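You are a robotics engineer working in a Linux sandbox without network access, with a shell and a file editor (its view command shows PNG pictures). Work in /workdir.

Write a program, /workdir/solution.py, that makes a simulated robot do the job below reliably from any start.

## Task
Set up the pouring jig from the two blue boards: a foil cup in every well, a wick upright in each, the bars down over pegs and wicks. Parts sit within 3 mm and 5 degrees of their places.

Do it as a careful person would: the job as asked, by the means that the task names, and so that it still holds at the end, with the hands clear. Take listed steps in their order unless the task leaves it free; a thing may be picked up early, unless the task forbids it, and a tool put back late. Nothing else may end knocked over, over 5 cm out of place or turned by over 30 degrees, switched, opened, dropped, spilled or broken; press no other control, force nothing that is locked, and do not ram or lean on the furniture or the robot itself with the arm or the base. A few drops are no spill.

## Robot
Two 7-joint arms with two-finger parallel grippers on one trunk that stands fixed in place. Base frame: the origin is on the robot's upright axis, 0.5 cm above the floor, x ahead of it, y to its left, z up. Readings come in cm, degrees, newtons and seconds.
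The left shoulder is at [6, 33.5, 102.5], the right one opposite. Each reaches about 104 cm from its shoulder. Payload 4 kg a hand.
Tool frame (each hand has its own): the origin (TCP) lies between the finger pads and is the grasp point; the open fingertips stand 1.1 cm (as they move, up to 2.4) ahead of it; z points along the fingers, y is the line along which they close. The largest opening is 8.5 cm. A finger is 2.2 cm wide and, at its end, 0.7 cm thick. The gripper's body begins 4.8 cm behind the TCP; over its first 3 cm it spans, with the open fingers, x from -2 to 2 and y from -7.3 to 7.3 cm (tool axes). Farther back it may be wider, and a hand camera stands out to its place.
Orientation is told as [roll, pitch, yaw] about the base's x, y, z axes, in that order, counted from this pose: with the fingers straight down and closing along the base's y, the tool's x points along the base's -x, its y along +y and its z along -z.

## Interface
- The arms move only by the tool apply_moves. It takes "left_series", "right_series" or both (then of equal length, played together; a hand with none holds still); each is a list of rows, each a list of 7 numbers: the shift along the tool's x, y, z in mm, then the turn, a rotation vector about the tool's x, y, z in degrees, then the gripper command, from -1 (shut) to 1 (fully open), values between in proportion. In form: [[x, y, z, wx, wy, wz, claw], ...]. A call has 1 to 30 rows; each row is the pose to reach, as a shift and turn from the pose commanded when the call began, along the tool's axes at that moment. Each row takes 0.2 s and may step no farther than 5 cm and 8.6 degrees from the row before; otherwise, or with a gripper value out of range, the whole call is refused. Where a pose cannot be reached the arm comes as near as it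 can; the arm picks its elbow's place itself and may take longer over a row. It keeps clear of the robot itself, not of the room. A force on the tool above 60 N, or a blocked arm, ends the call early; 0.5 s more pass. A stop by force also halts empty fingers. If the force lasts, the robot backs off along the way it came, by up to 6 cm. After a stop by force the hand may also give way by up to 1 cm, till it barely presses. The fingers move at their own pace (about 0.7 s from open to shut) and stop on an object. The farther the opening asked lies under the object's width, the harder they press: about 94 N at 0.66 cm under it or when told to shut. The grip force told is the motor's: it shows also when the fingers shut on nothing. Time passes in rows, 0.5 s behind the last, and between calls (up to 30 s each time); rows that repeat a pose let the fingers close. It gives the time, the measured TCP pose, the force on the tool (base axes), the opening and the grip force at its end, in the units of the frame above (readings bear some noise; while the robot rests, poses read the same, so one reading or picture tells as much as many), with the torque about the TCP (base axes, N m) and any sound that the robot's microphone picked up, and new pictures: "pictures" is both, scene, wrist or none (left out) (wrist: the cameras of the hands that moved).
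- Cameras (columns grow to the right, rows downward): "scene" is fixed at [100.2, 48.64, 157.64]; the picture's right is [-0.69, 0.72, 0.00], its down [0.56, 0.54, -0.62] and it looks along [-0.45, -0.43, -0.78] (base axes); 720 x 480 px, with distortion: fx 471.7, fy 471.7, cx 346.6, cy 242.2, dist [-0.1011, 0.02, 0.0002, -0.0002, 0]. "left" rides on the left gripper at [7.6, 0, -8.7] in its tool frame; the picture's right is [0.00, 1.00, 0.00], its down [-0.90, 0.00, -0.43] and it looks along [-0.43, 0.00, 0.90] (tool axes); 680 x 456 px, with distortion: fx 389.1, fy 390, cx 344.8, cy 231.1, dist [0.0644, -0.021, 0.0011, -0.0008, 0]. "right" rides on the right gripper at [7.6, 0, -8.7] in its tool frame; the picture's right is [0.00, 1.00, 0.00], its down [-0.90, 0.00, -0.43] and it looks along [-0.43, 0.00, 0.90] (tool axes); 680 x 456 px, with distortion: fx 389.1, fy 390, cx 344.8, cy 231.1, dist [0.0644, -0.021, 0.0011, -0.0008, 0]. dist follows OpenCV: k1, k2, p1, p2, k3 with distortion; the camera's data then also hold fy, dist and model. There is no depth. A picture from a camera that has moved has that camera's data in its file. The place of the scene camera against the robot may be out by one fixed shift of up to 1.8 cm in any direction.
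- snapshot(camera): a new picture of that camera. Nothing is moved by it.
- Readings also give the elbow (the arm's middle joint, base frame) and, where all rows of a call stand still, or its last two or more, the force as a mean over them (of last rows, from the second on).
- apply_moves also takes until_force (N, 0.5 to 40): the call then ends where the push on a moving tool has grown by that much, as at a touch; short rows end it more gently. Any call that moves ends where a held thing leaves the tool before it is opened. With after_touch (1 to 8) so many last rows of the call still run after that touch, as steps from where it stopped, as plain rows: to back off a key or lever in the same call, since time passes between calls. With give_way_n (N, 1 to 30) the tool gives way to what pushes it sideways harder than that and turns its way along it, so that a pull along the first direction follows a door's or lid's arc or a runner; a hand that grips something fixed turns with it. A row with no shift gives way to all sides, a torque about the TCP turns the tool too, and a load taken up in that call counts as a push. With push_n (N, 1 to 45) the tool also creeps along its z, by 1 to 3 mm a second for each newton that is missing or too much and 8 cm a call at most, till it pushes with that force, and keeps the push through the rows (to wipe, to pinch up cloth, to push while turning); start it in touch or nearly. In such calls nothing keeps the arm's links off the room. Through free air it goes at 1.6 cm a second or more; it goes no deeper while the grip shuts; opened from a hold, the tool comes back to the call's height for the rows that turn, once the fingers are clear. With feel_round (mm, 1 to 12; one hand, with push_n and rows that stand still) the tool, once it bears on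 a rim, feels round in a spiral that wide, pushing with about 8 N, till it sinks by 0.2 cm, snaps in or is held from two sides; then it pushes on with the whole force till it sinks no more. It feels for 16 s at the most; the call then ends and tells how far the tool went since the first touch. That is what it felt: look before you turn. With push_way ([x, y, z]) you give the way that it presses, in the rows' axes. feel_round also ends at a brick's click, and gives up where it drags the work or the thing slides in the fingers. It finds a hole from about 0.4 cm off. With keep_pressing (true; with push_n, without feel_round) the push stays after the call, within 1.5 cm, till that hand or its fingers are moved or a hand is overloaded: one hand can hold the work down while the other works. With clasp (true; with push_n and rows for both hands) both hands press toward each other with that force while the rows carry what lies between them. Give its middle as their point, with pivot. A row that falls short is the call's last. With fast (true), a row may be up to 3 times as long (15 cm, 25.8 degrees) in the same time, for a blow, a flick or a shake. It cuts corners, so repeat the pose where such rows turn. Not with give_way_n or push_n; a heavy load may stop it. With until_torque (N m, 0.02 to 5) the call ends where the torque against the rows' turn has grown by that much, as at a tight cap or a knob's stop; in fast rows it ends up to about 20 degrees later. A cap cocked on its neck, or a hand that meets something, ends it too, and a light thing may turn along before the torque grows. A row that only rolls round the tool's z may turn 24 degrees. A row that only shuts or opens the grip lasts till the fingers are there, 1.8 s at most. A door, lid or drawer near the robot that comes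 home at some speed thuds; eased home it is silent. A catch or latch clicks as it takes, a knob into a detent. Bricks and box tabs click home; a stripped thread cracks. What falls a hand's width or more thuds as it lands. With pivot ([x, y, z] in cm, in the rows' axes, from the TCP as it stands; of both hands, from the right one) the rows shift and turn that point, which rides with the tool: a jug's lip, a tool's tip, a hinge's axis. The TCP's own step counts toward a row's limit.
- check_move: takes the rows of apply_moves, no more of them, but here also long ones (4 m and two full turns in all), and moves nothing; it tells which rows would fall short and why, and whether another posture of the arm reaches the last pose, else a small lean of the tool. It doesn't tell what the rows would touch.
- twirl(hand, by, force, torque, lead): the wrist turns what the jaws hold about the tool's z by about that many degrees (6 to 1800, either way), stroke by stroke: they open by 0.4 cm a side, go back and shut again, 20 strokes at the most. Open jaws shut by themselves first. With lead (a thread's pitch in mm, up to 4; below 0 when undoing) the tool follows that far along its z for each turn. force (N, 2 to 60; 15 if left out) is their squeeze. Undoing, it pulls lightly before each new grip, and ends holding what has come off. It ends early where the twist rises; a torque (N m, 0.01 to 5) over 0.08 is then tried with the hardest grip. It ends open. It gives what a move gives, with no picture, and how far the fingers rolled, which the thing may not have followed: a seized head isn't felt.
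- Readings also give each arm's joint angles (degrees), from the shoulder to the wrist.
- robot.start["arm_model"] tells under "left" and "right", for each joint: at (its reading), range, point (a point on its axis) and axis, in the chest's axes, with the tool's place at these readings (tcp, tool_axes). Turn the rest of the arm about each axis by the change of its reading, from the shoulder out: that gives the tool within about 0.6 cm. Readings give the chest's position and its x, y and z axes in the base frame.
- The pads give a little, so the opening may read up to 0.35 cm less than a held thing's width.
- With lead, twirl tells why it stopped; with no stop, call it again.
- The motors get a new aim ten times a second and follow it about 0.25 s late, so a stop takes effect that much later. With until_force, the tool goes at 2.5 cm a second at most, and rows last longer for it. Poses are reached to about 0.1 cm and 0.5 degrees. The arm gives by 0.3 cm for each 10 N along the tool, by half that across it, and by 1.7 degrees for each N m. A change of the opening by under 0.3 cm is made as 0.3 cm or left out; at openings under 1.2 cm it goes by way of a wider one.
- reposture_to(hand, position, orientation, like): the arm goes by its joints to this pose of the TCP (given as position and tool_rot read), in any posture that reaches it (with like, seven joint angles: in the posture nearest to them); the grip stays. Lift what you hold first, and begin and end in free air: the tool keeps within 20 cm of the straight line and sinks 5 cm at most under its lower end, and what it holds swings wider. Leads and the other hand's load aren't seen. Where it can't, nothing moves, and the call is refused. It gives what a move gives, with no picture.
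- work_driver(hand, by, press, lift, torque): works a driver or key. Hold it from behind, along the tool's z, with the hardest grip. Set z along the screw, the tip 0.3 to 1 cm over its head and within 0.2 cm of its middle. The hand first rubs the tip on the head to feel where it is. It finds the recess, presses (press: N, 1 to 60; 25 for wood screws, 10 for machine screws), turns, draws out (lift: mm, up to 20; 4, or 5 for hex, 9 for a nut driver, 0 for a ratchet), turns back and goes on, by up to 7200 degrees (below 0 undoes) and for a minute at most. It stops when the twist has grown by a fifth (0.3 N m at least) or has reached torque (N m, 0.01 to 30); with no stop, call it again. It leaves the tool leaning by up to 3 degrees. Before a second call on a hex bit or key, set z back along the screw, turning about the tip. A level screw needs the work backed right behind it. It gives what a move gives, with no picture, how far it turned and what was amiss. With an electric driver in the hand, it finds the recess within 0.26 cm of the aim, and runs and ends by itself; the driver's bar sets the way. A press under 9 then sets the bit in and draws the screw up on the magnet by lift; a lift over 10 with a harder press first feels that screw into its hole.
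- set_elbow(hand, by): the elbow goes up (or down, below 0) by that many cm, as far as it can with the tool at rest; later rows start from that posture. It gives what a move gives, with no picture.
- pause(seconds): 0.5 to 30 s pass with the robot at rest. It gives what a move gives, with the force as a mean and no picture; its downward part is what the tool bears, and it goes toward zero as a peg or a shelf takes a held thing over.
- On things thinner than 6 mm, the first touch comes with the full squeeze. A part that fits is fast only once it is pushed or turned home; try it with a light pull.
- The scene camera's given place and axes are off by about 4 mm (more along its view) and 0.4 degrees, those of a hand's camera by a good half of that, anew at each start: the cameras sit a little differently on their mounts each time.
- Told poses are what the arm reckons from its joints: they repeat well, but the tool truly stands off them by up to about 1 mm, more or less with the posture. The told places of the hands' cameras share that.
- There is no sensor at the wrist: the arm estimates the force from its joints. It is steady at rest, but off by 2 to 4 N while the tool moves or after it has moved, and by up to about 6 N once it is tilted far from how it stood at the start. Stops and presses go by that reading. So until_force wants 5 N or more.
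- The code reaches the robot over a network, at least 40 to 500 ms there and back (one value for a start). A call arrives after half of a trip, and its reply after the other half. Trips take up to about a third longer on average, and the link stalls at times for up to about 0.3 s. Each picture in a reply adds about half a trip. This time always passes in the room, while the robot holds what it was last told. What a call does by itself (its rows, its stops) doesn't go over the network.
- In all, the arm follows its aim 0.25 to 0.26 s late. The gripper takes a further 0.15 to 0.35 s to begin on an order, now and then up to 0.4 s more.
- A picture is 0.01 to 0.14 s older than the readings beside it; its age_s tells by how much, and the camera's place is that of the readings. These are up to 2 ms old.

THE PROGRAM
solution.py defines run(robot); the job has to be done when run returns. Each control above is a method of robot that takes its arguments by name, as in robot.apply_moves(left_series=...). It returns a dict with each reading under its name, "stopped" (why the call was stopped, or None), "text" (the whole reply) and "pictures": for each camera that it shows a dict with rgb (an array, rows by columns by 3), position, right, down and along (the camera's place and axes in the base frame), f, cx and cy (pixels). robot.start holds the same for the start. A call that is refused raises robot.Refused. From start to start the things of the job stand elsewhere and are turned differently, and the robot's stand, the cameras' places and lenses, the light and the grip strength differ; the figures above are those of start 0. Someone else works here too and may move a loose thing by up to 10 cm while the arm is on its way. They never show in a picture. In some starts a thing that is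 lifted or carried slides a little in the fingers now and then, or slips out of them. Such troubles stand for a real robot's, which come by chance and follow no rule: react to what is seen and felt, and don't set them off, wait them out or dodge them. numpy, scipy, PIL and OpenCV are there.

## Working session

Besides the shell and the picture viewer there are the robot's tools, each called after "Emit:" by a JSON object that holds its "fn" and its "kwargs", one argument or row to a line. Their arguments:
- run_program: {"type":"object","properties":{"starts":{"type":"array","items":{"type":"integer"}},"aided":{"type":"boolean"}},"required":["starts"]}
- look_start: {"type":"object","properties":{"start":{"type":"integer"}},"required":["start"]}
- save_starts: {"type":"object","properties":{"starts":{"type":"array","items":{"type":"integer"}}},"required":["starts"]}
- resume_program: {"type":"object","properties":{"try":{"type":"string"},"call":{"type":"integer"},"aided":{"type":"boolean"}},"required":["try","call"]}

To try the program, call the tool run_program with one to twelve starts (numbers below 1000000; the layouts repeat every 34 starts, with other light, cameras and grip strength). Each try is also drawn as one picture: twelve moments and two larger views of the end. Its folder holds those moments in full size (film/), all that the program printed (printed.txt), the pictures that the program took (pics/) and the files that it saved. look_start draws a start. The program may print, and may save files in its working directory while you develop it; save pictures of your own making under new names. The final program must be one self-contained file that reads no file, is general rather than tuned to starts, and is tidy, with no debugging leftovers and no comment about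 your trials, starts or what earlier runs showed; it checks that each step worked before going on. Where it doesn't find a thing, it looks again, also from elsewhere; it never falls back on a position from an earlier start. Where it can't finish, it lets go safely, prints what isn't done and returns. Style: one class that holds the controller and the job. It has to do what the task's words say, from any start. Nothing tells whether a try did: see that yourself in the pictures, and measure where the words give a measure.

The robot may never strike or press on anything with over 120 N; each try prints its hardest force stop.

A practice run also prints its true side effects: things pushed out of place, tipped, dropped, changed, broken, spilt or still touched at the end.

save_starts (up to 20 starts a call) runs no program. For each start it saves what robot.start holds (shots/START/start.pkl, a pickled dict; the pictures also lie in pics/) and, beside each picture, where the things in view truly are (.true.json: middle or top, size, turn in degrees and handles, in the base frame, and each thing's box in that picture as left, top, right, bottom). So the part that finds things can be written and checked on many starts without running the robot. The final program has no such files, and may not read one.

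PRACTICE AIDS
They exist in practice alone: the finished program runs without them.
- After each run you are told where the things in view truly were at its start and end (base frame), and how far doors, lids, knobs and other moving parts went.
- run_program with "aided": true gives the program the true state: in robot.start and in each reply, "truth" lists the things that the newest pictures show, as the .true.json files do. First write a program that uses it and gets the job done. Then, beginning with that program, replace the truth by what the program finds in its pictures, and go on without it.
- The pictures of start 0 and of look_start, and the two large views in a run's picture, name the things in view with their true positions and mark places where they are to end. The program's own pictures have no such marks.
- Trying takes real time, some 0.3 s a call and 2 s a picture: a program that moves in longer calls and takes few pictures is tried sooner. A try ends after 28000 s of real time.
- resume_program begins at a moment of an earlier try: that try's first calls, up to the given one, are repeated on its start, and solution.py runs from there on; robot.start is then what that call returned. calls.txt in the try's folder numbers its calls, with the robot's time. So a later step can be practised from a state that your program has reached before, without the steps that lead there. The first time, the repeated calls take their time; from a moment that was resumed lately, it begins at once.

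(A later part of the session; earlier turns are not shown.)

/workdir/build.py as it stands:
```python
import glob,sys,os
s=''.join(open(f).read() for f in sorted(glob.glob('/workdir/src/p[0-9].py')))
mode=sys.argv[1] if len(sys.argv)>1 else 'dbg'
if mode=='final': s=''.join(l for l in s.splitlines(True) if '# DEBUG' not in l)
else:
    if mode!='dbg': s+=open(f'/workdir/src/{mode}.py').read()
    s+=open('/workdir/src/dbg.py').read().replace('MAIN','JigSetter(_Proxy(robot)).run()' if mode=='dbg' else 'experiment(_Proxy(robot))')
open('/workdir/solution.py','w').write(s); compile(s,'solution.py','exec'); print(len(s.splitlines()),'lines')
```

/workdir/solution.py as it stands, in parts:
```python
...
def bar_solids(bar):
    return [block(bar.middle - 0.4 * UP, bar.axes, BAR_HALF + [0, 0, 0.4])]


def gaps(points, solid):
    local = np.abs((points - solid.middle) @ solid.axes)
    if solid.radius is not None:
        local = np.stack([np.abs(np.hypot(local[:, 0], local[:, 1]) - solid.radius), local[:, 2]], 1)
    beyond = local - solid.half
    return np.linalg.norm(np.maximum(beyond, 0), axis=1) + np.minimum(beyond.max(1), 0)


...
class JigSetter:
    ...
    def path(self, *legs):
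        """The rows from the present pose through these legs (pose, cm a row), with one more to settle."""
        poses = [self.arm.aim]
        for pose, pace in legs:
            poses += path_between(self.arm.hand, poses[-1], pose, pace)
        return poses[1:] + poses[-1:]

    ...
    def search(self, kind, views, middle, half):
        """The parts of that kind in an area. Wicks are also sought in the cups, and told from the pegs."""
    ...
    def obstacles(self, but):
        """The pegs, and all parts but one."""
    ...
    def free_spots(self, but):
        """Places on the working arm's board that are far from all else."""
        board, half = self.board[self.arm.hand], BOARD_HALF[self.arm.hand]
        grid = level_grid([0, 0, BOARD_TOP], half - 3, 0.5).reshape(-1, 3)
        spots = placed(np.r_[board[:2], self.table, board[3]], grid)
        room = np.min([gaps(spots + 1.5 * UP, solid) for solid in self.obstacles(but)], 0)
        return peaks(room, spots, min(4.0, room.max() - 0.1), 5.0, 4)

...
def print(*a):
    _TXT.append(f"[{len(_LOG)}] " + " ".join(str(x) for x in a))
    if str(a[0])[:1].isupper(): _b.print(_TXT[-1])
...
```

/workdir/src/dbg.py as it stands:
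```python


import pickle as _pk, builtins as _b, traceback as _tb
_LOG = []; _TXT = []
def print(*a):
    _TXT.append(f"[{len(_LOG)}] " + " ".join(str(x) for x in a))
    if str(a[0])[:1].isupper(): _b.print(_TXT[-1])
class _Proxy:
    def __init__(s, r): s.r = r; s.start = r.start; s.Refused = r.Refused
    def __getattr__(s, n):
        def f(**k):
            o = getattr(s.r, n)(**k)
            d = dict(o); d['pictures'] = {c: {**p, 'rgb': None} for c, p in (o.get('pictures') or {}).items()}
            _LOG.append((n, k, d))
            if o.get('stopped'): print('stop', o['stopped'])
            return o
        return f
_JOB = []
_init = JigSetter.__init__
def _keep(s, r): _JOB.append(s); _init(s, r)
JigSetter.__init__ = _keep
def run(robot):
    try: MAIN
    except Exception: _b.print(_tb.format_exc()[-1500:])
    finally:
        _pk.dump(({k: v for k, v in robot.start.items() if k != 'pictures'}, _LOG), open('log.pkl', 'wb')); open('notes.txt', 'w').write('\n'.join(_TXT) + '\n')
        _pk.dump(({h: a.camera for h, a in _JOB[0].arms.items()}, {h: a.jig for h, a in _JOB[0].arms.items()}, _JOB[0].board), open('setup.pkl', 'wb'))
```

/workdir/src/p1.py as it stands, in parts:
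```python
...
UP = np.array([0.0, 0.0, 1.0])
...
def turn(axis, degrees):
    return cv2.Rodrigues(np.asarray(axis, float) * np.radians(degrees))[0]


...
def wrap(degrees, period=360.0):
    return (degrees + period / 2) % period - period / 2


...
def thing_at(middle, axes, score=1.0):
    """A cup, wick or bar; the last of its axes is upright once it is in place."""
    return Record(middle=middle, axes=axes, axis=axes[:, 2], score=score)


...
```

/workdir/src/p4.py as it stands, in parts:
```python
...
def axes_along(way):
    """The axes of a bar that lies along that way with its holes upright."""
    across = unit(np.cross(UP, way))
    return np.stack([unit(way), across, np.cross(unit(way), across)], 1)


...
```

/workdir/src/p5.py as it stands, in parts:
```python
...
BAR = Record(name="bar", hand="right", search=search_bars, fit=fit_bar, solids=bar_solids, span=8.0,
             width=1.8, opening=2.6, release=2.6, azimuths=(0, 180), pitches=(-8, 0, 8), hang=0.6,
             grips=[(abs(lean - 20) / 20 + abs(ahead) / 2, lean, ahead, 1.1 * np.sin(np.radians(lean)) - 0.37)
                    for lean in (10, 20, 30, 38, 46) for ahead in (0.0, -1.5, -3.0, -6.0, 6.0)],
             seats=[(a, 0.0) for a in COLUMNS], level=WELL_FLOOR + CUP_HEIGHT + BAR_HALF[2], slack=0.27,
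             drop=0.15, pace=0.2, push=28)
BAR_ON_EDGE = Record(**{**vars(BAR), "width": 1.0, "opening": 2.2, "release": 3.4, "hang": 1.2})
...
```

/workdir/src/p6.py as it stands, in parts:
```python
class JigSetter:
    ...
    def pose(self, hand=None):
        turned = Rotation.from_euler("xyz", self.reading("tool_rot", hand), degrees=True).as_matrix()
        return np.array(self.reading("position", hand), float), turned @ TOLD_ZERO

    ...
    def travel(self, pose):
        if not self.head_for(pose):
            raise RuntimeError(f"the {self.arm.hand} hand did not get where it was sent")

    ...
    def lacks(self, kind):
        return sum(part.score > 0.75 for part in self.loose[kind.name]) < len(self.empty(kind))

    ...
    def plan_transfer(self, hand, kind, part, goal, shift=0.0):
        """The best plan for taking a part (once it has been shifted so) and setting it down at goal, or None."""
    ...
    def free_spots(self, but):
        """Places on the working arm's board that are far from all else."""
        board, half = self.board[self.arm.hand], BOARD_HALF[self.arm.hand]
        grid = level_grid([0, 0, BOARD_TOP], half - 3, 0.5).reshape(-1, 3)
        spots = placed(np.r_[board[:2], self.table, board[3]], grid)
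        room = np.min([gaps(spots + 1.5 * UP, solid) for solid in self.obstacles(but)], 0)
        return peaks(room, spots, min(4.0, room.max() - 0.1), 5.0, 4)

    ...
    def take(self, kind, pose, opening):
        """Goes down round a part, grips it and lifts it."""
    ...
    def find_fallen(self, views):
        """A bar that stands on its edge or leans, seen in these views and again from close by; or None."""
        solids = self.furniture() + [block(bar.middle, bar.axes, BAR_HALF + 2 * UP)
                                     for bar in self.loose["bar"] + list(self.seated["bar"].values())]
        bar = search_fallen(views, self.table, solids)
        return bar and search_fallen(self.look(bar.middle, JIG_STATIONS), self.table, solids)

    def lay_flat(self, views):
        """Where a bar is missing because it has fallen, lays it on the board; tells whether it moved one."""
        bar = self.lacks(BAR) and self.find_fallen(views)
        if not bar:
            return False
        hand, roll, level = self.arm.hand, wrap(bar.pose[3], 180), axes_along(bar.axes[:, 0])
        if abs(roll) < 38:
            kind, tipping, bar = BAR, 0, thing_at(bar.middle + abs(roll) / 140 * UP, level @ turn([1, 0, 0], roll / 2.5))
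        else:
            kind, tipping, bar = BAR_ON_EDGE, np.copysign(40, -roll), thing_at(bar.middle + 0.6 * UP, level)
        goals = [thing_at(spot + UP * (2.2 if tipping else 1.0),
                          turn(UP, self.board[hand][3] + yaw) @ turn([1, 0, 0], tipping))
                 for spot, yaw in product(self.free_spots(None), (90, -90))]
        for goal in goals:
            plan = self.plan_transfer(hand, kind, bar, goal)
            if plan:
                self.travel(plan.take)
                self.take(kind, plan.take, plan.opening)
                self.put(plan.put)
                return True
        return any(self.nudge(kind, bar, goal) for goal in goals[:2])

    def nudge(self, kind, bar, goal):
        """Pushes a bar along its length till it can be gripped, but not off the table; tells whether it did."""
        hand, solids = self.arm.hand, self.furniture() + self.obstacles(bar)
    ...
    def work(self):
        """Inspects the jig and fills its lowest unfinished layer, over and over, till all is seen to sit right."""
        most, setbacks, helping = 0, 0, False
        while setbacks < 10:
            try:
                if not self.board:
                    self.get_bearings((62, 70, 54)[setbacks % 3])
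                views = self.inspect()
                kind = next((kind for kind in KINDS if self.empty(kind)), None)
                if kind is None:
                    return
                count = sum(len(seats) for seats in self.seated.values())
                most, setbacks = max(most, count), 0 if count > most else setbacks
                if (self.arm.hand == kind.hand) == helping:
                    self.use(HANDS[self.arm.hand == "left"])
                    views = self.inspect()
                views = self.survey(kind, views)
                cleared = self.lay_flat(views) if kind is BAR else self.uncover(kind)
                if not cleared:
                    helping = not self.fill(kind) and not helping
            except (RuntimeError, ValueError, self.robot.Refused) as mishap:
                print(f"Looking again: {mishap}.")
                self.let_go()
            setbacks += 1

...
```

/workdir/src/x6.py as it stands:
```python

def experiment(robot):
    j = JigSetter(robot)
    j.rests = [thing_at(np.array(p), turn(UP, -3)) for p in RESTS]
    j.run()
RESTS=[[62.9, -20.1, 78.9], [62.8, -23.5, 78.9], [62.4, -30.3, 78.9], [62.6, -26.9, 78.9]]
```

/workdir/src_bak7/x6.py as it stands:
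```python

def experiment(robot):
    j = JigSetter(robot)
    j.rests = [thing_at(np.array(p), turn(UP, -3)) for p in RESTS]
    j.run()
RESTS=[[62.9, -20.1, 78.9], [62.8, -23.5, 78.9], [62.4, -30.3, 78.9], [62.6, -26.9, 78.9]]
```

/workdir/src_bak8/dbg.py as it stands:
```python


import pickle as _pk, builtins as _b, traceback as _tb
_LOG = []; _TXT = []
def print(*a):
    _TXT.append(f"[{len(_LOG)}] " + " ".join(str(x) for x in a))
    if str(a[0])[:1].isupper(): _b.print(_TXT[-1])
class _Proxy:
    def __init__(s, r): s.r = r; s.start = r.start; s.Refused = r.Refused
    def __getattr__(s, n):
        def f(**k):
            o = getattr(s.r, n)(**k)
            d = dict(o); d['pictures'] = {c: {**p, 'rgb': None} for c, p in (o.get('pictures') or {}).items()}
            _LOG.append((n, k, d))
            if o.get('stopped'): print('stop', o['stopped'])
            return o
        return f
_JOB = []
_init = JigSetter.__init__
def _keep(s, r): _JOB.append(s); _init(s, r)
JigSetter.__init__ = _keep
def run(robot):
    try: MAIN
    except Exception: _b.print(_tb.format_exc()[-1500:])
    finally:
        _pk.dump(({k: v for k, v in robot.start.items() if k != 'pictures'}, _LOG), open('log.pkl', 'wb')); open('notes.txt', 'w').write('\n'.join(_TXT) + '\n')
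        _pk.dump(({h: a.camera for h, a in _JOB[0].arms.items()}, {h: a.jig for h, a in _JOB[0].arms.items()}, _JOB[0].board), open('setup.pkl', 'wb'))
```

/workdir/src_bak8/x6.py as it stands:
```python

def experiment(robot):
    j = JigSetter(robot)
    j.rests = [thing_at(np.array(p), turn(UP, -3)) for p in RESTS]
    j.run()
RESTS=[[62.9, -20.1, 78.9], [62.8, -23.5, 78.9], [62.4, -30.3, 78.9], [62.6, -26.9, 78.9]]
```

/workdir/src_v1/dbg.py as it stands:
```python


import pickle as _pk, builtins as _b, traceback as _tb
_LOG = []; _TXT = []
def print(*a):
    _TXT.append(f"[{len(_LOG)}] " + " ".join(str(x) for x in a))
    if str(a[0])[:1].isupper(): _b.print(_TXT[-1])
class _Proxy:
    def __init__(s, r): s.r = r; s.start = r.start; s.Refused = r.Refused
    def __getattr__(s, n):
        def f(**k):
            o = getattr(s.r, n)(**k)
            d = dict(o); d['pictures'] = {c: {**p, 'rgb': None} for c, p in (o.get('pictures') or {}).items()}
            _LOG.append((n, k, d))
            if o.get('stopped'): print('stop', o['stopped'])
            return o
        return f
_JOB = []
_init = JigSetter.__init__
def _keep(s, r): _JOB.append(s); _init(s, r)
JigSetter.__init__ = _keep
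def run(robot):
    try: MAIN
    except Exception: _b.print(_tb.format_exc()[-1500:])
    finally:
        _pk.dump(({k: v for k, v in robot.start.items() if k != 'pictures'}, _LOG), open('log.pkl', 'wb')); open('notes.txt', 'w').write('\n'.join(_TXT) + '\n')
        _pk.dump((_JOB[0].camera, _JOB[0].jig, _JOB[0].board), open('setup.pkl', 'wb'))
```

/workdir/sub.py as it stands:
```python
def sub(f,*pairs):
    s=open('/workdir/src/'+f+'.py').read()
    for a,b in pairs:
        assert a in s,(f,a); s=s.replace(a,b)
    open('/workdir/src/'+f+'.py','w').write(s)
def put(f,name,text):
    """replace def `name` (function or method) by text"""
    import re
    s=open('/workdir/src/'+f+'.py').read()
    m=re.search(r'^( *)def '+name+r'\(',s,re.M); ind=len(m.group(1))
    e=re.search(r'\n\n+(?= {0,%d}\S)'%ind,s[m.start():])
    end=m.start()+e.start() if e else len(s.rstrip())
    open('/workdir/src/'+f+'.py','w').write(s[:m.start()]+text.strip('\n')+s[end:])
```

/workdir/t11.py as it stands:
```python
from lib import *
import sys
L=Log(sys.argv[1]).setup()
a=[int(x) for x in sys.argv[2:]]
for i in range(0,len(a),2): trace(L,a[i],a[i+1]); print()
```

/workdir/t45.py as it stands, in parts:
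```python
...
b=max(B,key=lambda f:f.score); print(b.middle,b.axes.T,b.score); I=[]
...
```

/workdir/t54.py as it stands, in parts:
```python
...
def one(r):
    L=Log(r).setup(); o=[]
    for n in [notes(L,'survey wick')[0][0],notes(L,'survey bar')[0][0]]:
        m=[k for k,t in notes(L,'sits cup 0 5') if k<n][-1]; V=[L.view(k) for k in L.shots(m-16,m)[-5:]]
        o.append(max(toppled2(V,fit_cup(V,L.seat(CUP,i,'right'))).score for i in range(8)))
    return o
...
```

Emit:
{"fn": "resume_program", "kwargs": {
  "try": "043_start24",
  "call": 157,
  "aided": true
}}

```text
start 24: the program ran to its end; ended at 495 s after 126 calls; force stops 0; side effects: none; picture: runs/046_start24/film.png
truly, at the start (base frame, cm): pouring jig middle [71.0, 12.5, 77.8], turned -91.0 degrees; pleated foil cup middle [60.5, 48.3, 76.7], turned 152.0 degrees; pleated foil cup middle [60.9, 40.0, 76.7], turned -61.0 degrees; pleated foil cup middle [62.9, 32.4, 76.7], turned -41.0 degrees; pleated foil cup middle [68.9, 46.3, 76.7], turned -18.0 degrees; pleated foil cup middle [69.2, 39.5, 76.7], turned 5.0 degrees; pleated foil cup middle [69.5, 32.7, 76.7], turned 28.0 degrees; pleated foil cup middle [77.5, 49.8, 76.7], turned 67.0 degrees; pleated foil cup middle [77.3, 30.6, 76.7], turned -77.0 degrees; long straight wick middle [73.6, -13.5, 77.6], turned 72.0 degrees; long straight wick middle [68.2, -7.7, 77.6], turned 76.0 degrees; long straight wick middle [59.4, -15.5, 76.8], turned -28.0 degrees; long straight wick middle [59.3, -6.0, 76.8], turned 35.0 degrees; long straight wick middle [70.4, -33.1, 75.5], turned 156.0 degrees; long straight wick middle [74.1, -7.1, 77.6], turned 56.0 degrees; long straight wick middle [76.1, -31.1, 76.8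], turned 97.0 degrees
truly, at the end (base frame, cm): pouring jig middle [71.0, 12.5, 77.8], turned -91.0 degrees; pleated foil cup middle [60.5, 48.3, 76.7], turned 152.0 degrees; pleated foil cup middle [60.9, 40.0, 76.7], turned -61.0 degrees; pleated foil cup middle [62.9, 32.4, 76.7], turned -41.0 degrees; pleated foil cup middle [68.9, 46.3, 76.7], turned -18.0 degrees; pleated foil cup middle [69.2, 39.5, 76.7], turned 5.0 degrees; pleated foil cup middle [69.5, 32.7, 76.7], turned 28.0 degrees; pleated foil cup middle [77.5, 49.8, 76.7], turned 67.0 degrees; pleated foil cup middle [77.3, 30.6, 76.7], turned -77.0 degrees; long straight wick middle [73.6, -12.8, 77.6], turned -119.0 degrees; long straight wick middle [68.2, -7.7, 77.6], turned 76.0 degrees; long straight wick middle [59.6, -18.7, 75.5], turned 4.0 degrees; long straight wick middle [59.3, -6.0, 76.8], turned 35.0 degrees; long straight wick middle [70.4, -33.1, 75.5], turned 156.0 degrees; long straight wick middle [74.1, -7.1, 77.6], turned 56.0 degrees; long straight wick middle [76.1, -31.1, 76.8], turned 97.0 degrees
[83] N 3 [1, 9, 0]
[126] N 4 [0, 9, 0, 0]
```

```bash
cd /workdir && python3 - <<'E'
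from sub import *
sub('p6',("(62, 70, 54)[setbacks % 3]","(62, 60, 70, 54)[setbacks % 4]"))
put('p6','lay_flat','''
    def lay_flat(self, views):
        """Where a bar is missing because it has fallen, lays it on the board; tells whether it moved one."""
        bar = self.lacks(BAR) and self.find_fallen(views)
        if not bar:
            return False
        hand, roll, level = self.arm.hand, wrap(bar.pose[3], 180), axes_along(bar.axes[:, 0])
        if abs(roll) < 38:
            kind, tipping, height = BAR, 0, 1.0
            bar = thing_at(bar.middle + abs(roll) / 140 * UP, level @ turn([1, 0, 0], roll / 2.5))
        else:
            kind, tipping, height = BAR_ON_EDGE, np.copysign(40, -roll), 2.2
            bar = thing_at(bar.middle + 0.6 * UP, level)
        goals = [thing_at(spot + height * UP, turn(UP, self.board[hand][3] + yaw) @ turn([1, 0, 0], tipping))
                 for spot, yaw in product(self.free_spots(None), (90, -90))]
        for goal in goals:
            plan = self.plan_transfer(hand, kind, bar, goal)
            if plan:
                self.travel(plan.take)
                self.take(kind, plan.take, plan.opening)
                self.put(plan.put)
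                return True
        return any(self.nudge(kind, bar, goal) for goal in goals[:2])
''')
E
python3 build.py
```

```text
1733 lines
```

Emit:
{"fn": "resume_program", "kwargs": {
  "try": "042_start266",
  "call": 826,
  "aided": true
}}

```text
start 266: the program ran to its end; ended at 1579 s after 177 calls; force stops 0; side effects: none; picture: runs/047_start266/film.png
truly, at the start (base frame, cm): pouring jig middle [58.5, 11.7, 79.0], turned -86.0 degrees; pleated foil cup middle [45.4, 45.1, 77.8], turned -53.0 degrees; pleated foil cup middle [48.0, 37.6, 77.8], turned -60.0 degrees; pleated foil cup middle [48.8, 30.9, 77.8], turned -37.0 degrees; pleated foil cup middle [58.8, 49.7, 77.6], turned -115.0 degrees; pleated foil cup middle [54.5, 38.4, 77.8], turned 9.0 degrees; pleated foil cup middle [65.7, 30.0, 77.7], turned 103.0 degrees; pleated foil cup middle [64.5, 42.6, 77.6], turned 93.0 degrees; pleated foil cup middle [58.3, 31.0, 77.8], turned 6.0 degrees; long straight wick middle [47.4, -7.9, 76.6], turned 103.0 degrees; long straight wick middle [67.6, -3.0, 78.0], turned 118.0 degrees; long straight wick middle [51.1, -12.1, 78.8], turned -151.0 degrees; long straight wick middle [60.4, -4.8, 78.8], turned 109.0 degrees; long straight wick middle [55.2, -3.5, 78.0], turned 128.0 degrees; long straight wick middle [49.3, -18.0, 78.0], turned 42.0 degrees; long straight wick middle [53.9, -11.1, 78.8], turned 16.0 degrees
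truly, at the end (base frame, cm): pouring jig middle [51.7, 10.9, 79.0], turned -85.0 degrees; pleated foil cup middle [49.8, 2.0, 78.4], turned -118.0 degrees; pleated foil cup middle [55.1, 2.4, 78.4], turned 4.0 degrees; pleated foil cup middle [54.6, 8.2, 78.4], turned 38.0 degrees; pleated foil cup middle [53.6, 19.7, 78.4], turned -120.0 degrees; pleated foil cup middle [54.2, 13.9, 78.4], turned -37.0 degrees; pleated foil cup middle [48.9, 13.5, 78.4], turned -40.0 degrees; pleated foil cup middle [48.3, 19.3, 78.4], turned -57.0 degrees; pleated foil cup middle [49.3, 7.7, 78.4], turned -180.0 degrees; long straight wick middle [55.0, 2.4, 79.6], turned -157.0 degrees; long straight wick middle [48.3, 19.3, 79.6], turned 137.0 degrees; long straight wick middle [54.5, 8.2, 79.6], turned -146.0 degrees; long straight wick middle [54.0, 13.9, 79.6], turned -104.0 degrees; long straight wick middle [48.9, 13.5, 79.6], turned 124.0 degrees; long straight wick middle [49.8, 2.0, 79.6], turned 134.0 degrees; long straight wick middle [49.3, 7.8, 79.6], turned 91.0 degrees
```

```bash
cd /workdir && grep -v "sits cup\|sits wick" runs/047_start266/notes.txt | cut -c1-150 | tail -22; cp final_v1.py solution.py; cat > t64.py <<'E'
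# the last overhead inspection picture of each run of a batch
import cv2,glob,os,sys,numpy as np
I=[]
for d in [d for p in sys.argv[1:] for d in sorted(glob.glob(f'/workdir/runs/{p}*'))]:
    F=sorted(glob.glob(d+'/pics/*.png'),key=lambda f:int(os.path.basename(f).split('_')[0]))
    im=cv2.resize(cv2.imread(F[-1]),(408,274),interpolation=cv2.INTER_AREA); cv2.putText(im,d.split('start')[-1],(4,20),0,.7,(0,0,255),2); I.append(im)
I+=[I[0]*0]*(-len(I)%4)
cv2.imwrite('v.png',np.vstack([np.hstack(I[i:i+4]) for i in range(0,len(I),4)]))
E
python3 t64.py 042_start26[1-57-9] 042_start27 047
```

```text
[62] sits bar 0 5 [ 0.01 -0.07  0.03] 0.2 0.93
[62] sits bar 1 5 [-0.04 -0.    0.03] 0.1 0.9
[62] sits bar 2 5 [-0.04 -0.    0.04] 0.2 0.89
[62] sits bar 3 5 [0.16 0.18 0.35] 2.2 0.38
[74] survey bar []
[93] survey bar []
[113] put bar [ 0.02  0.04 -0.12] [0.4, -0.3, 2.4]
[126] sits bar 0 5 [ 0.01 -0.05  0.01] 0.1 0.91
[126] sits bar 1 5 [-0.04  0.    0.03] 0.2 0.91
[126] sits bar 2 5 [-0.04 -0.    0.03] 0.1 0.91
[126] sits bar 3 5 [0.24 0.11 0.36] 3.2 0.4
[138] survey bar [([66.5, -27.0, 77.9], 11, 0.94)]
[147] approach bar [ 66.54 -26.96  77.88] 0.94 [-0.02  0.01 -0.04] 0.91 10
[153] held bar [52.34, 2.11, 83.65] [[-0.9961, 0.0878, 0.002], [-0.0878, -0.9961, 0.004], [0.0024, 0.0038, 1.0]]
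[153] slid [52.33  2.24 83.65] 0.5 0.89
[156] put bar [ 0.03  0.01 -0.06] [-1.0, -0.3, 1.0]
[160] sits bar 3 1 [ 0.02  0.01 -0.04] 0.7 0.93
[170] sits bar 0 5 [ 0.01 -0.06  0.01] 0.0 0.94
[170] sits bar 1 5 [-0.04  0.    0.02] 0.1 0.92
[170] sits bar 2 5 [-0.04 -0.    0.02] 0.1 0.91
[170] sits bar 3 5 [ 0.04 -0.    0.02] 0.2 0.9
[176] unwind right [0. 0. 0.] [-40.  24.   0.  74.  -0.  77.   1.]
```

View /workdir/v.png

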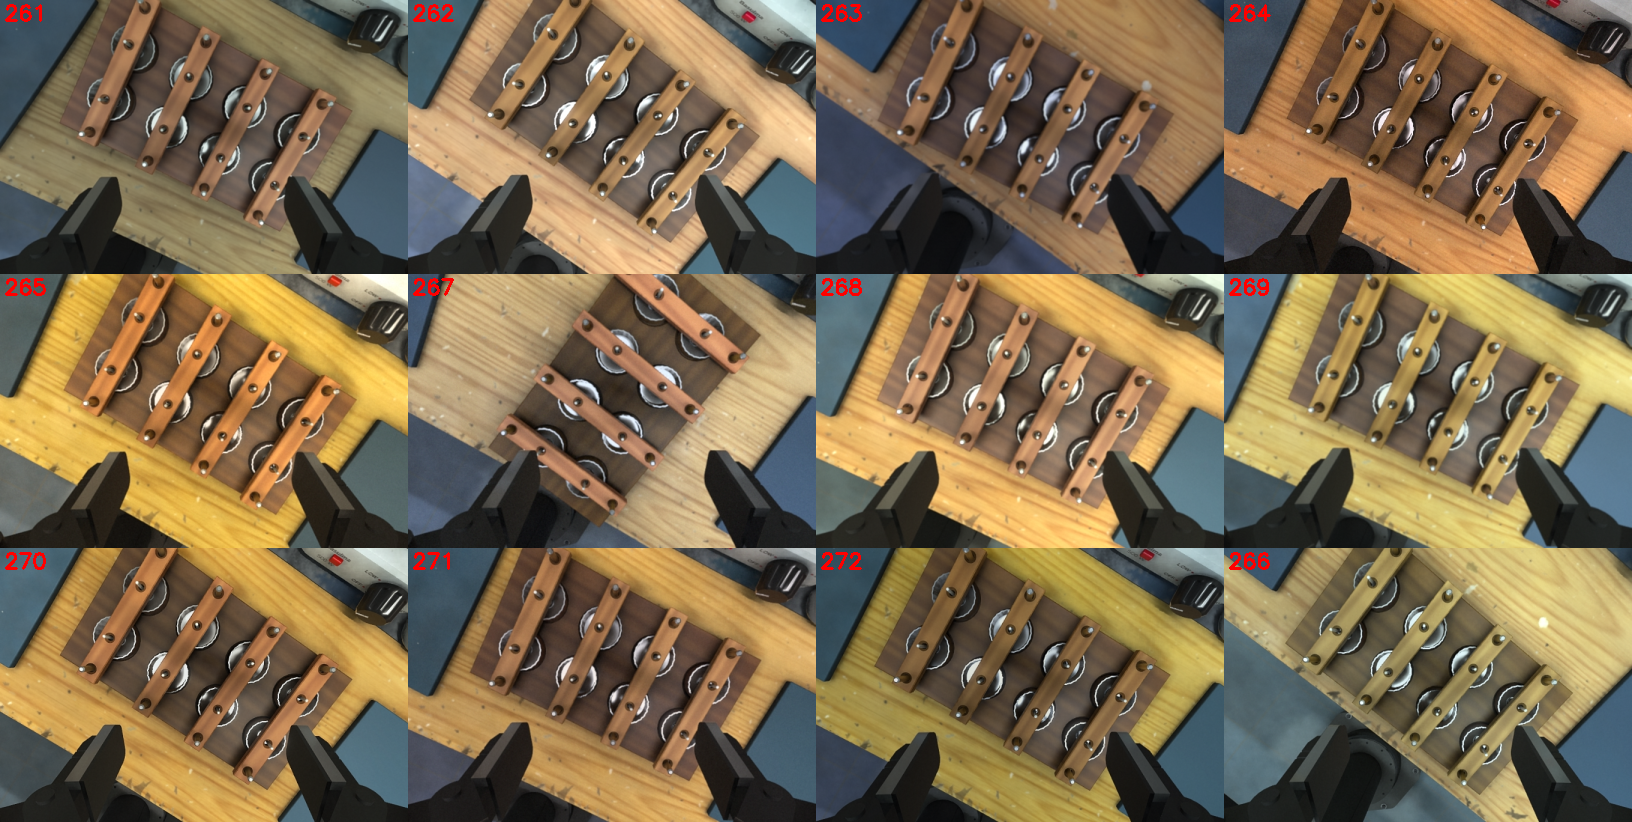

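```bash
cd /workdir && python3 - <<'E'
from sub import *
sub('p6',('''        room = np.min([gaps(spots + 1.5 * UP, solid) for solid in self.obstacles(but)], 0)
''','''        solids = self.obstacles(but) + [bar_solids(rest)[0] for rest in self.rests]
        room = np.min([gaps(spots + 1.5 * UP, solid) for solid in solids], 0)
'''),("that are far from all else.","that are far from all parts and from the bars' rails."))
E
grep -h "^RESTS" runs/035_start185/solution.py runs/038_start190/solution.py; python3 - <<'E'
import re
a=re.search(r'^RESTS.*',open('/workdir/runs/035_start185/solution.py').read(),re.M); b=re.search(r'^RESTS.*',open('/workdir/src/x6.py').read(),re.M)
print(a and a[0],b[0])
E
python3 build.py x6
```

```text
RESTS=[[62.9, -20.1, 78.9], [62.8, -23.5, 78.9], [62.4, -30.3, 78.9], [62.6, -26.9, 78.9]]
None RESTS=[[62.9, -20.1, 78.9], [62.8, -23.5, 78.9], [62.4, -30.3, 78.9], [62.6, -26.9, 78.9]]
1740 lines
```

Emit:
{"fn": "resume_program", "kwargs": {
  "try": "033_start190",
  "call": 661,
  "aided": true
}}

```text
start 190: the program ran to its end; ended at 1650 s after 357 calls; force stops 0; side effects: none; picture: runs/048_start190/film.png
truly, at the start (base frame, cm): pouring jig middle [65.9, 9.6, 79.6], turned -93.0 degrees; pleated foil cup middle [74.3, 45.7, 78.4], turned -179.0 degrees; pleated foil cup middle [58.3, 36.2, 78.4], turned -68.0 degrees; pleated foil cup middle [58.2, 29.4, 78.4], turned -45.0 degrees; pleated foil cup middle [63.7, 43.0, 78.4], turned -88.0 degrees; pleated foil cup middle [57.5, 44.6, 78.4], turned 139.0 degrees; pleated foil cup middle [68.7, 27.5, 78.4], turned -97.0 degrees; pleated foil cup middle [71.6, 39.3, 78.4], turned 47.0 degrees; pleated foil cup middle [75.1, 27.7, 78.2], turned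 180.0 degrees; long straight wick middle [62.1, -16.6, 79.4], turned -58.0 degrees; long straight wick middle [69.6, -12.8, 79.4], turned 8.0 degrees; long straight wick middle [71.1, -34.7, 78.6], turned -77.0 degrees; long straight wick middle [61.6, -11.7, 79.4], turned -90.0 degrees; long straight wick middle [73.2, -7.1, 78.6], turned -138.0 degrees; long straight wick middle [52.4, -32.9, 78.6], turned -83.0 degrees; long straight wick middle [52.8, -25.1, 78.6], turned 7.0 degrees
truly, at the end (base frame, cm): pouring jig middle [65.9, 9.6, 79.6], turned -93.0 degrees; pleated foil cup middle [69.0, 18.3, 79.0], turned 161.0 degrees; pleated foil cup middle [68.0, 0.8, 79.0], turned -142.0 degrees; pleated foil cup middle [68.7, 12.4, 79.0], turned -107.0 degrees; pleated foil cup middle [68.5, 6.7, 79.0], turned -136.0 degrees; pleated foil cup middle [62.9, 0.9, 79.0], turned 156.0 degrees; pleated foil cup middle [63.6, 12.7, 79.0], turned -121.0 degrees; pleated foil cup middle [63.2, 7.0, 79.0], turned 12.0 degrees; pleated foil cup middle [63.8, 18.6, 79.0], turned 161.0 degrees; long straight wick middle [63.8, 18.5, 80.2], turned -76.0 degrees; long straight wick middle [68.7, 12.4, 80.2], turned 37.0 degrees; long straight wick middle [68.1, 0.8, 80.2], turned -35.0 degrees; long straight wick middle [69.0, 18.3, 80.2], turned -44.0 degrees; long straight wick middle [63.6, 12.6, 80.2], turned -114.0 degrees; long straight wick middle [63.2, 6.9, 80.2], turned 3.0 degrees; long straight wick middle [68.4, 6.6, 80.2], turned 14.0 degrees
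[222] Looking again: the bar is not in the fingers.
```

```bash
cd /workdir && grep -v "sits cup\|sits wick\|sits bar . 5" runs/048_start190/notes.txt | cut -c1-140 | sed -n 1,60p | grep -v "^\[[0-9]*\] held\|slid" | tail -28; python3 t11.py 048_start190 215 223 | cut -c1-150; python3 build.py final; awk 'length>120' solution.py; grep -c "search_lanes" solution.py; cp solution.py final_v2.py
```

```text
[83] survey wick [([63.2, 7.9, 79.6], 70, 0.9), ([63.5, 5.2, 79.8], 91, 0.64)]
[91] approach bar [64.69  4.07 79.24] 0.93 [ 0.13 -0.02 -0.46] 0.83 30
[105] put bar [ 0.01 -0.02  0.02] [0.3, 0.1, 0.5]
[129] survey wick [([63.2, 7.9, 79.6], 70, 0.88), ([61.9, 12.0, 78.4], 27, 0.64)]
[135] righting 9.8 1.3 inf [(3, 40), (63, 73)]
[137] approach wick [63.18  7.88 79.58] 1.03 [-0.24 -0.78 -0.3 ] 0.77 3
[145] put wick [ 0.08 -0.03  0.04] [-1.9, 2.4, -0.8]
[155] approach wick [ 63.5  -13.05  79.35] 0.88 [-0.02 -0.01  0.  ] 0.69 10
[164] put wick [ 0.02  0.01 -0.02] [0.7, 1.3, 0.5]
[190] survey bar [([62.9, -20.1, 78.9], 0, 0.95), ([64.0, -5.8, 77.3], 1, 0.92), ([65.4, 9.8, 79.3], 0, 0.88)]
[208] survey bar [([62.9, -20.1, 78.9], 0, 0.93), ([64.0, -5.8, 77.3], 1, 0.93), ([65.4, 9.8, 79.3], 0, 0.88)]
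[222] stop stopped in row 1 (right hand): the held thing left the tool; the commanded pose is now the measured one
[222] Looking again: the bar is not in the fingers.
[247] survey bar [([62.9, -20.1, 78.9], 0, 0.93), ([65.7, 15.4, 79.3], 0, 0.92), ([64.0, -5.8, 77.3], 1, 0.91), ([65.4, 9.8, 79.3], 0, 0.87)
[255] approach bar [65.39  9.77 79.25] 0.9 [ 0.02 -0.01 -0.06] 0.94 38
[264] put bar [0.02 0.02 0.01] [1.6, 0.9, -1.2]
[268] sits bar 1 1 [ 0.08 -0.02 -0.09] 0.9 0.94
[276] approach bar [65.68 15.45 79.26] 0.9 [ 0.04  0.   -0.09] 0.97 46
[285] put bar [0.04 0.   0.01] [2.5, 0.4, -0.2]
[289] sits bar 0 1 [ 0.08  0.   -0.09] 0.7 0.91
[297] approach bar [ 62.92 -20.08  78.87] 0.89 [-0.02 -0.   -0.05] 0.9 20
[306] put bar [-0.05  0.01 -0.02] [1.5, 0.9, 0.9]
[310] sits bar 2 1 [-0.06 -0.02 -0.01] 0.1 0.94
[330] approach bar [59.07 -5.61 77.26] 0.9 [-0.02 -0.02 -0.01] 0.99 20
[339] put bar [ 0.    0.05 -0.06] [-0.4, 1.2, 0.8]
[343] sits bar 3 1 [ 0.04 -0.01 -0.04] 0.0 0.96
215 r 7 8.5 [67.74  5.56 88.59] [ -23.   19. -154.] F [2. 2. 2.] w 8.5 0.1 
216 pic
217 r 7 8.5 [63.02 13.22 91.44] [   0.   17. -141.] F [ 1.  2. -1.] w 8.5 0.1 
218 pic
219 r 9 8.5 [64.91 15.37 85.79] [  0.  20. 179.] F [ 2.  1. -1.] w 8.5 0.1 
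220 r 1 2.2 [64.91 15.37 85.81] [  0.  20. 179.] F [ 2.  0. -1.] w 2.15 0.0 
221 r 12 2.2 [64.88 15.37 82.46] [  0.  20. 179.] F [ 2.  2. -0.] w 2.15 0.0 
222 r 1 0.4 [64.96 15.31 82.46] [  0.  20. 179.] F [1. 2. 0.] w 0.39 0.1 stopped in row 1 (right hand): the held thing left the tool;
     Looking again: the bar is not in the fingers.
223 r 1 0.89 [64.96 15.32 82.46] [  0.  20. 179.] F [1. 2. 0.] w 0.82 0.0 

1698 lines
0
```

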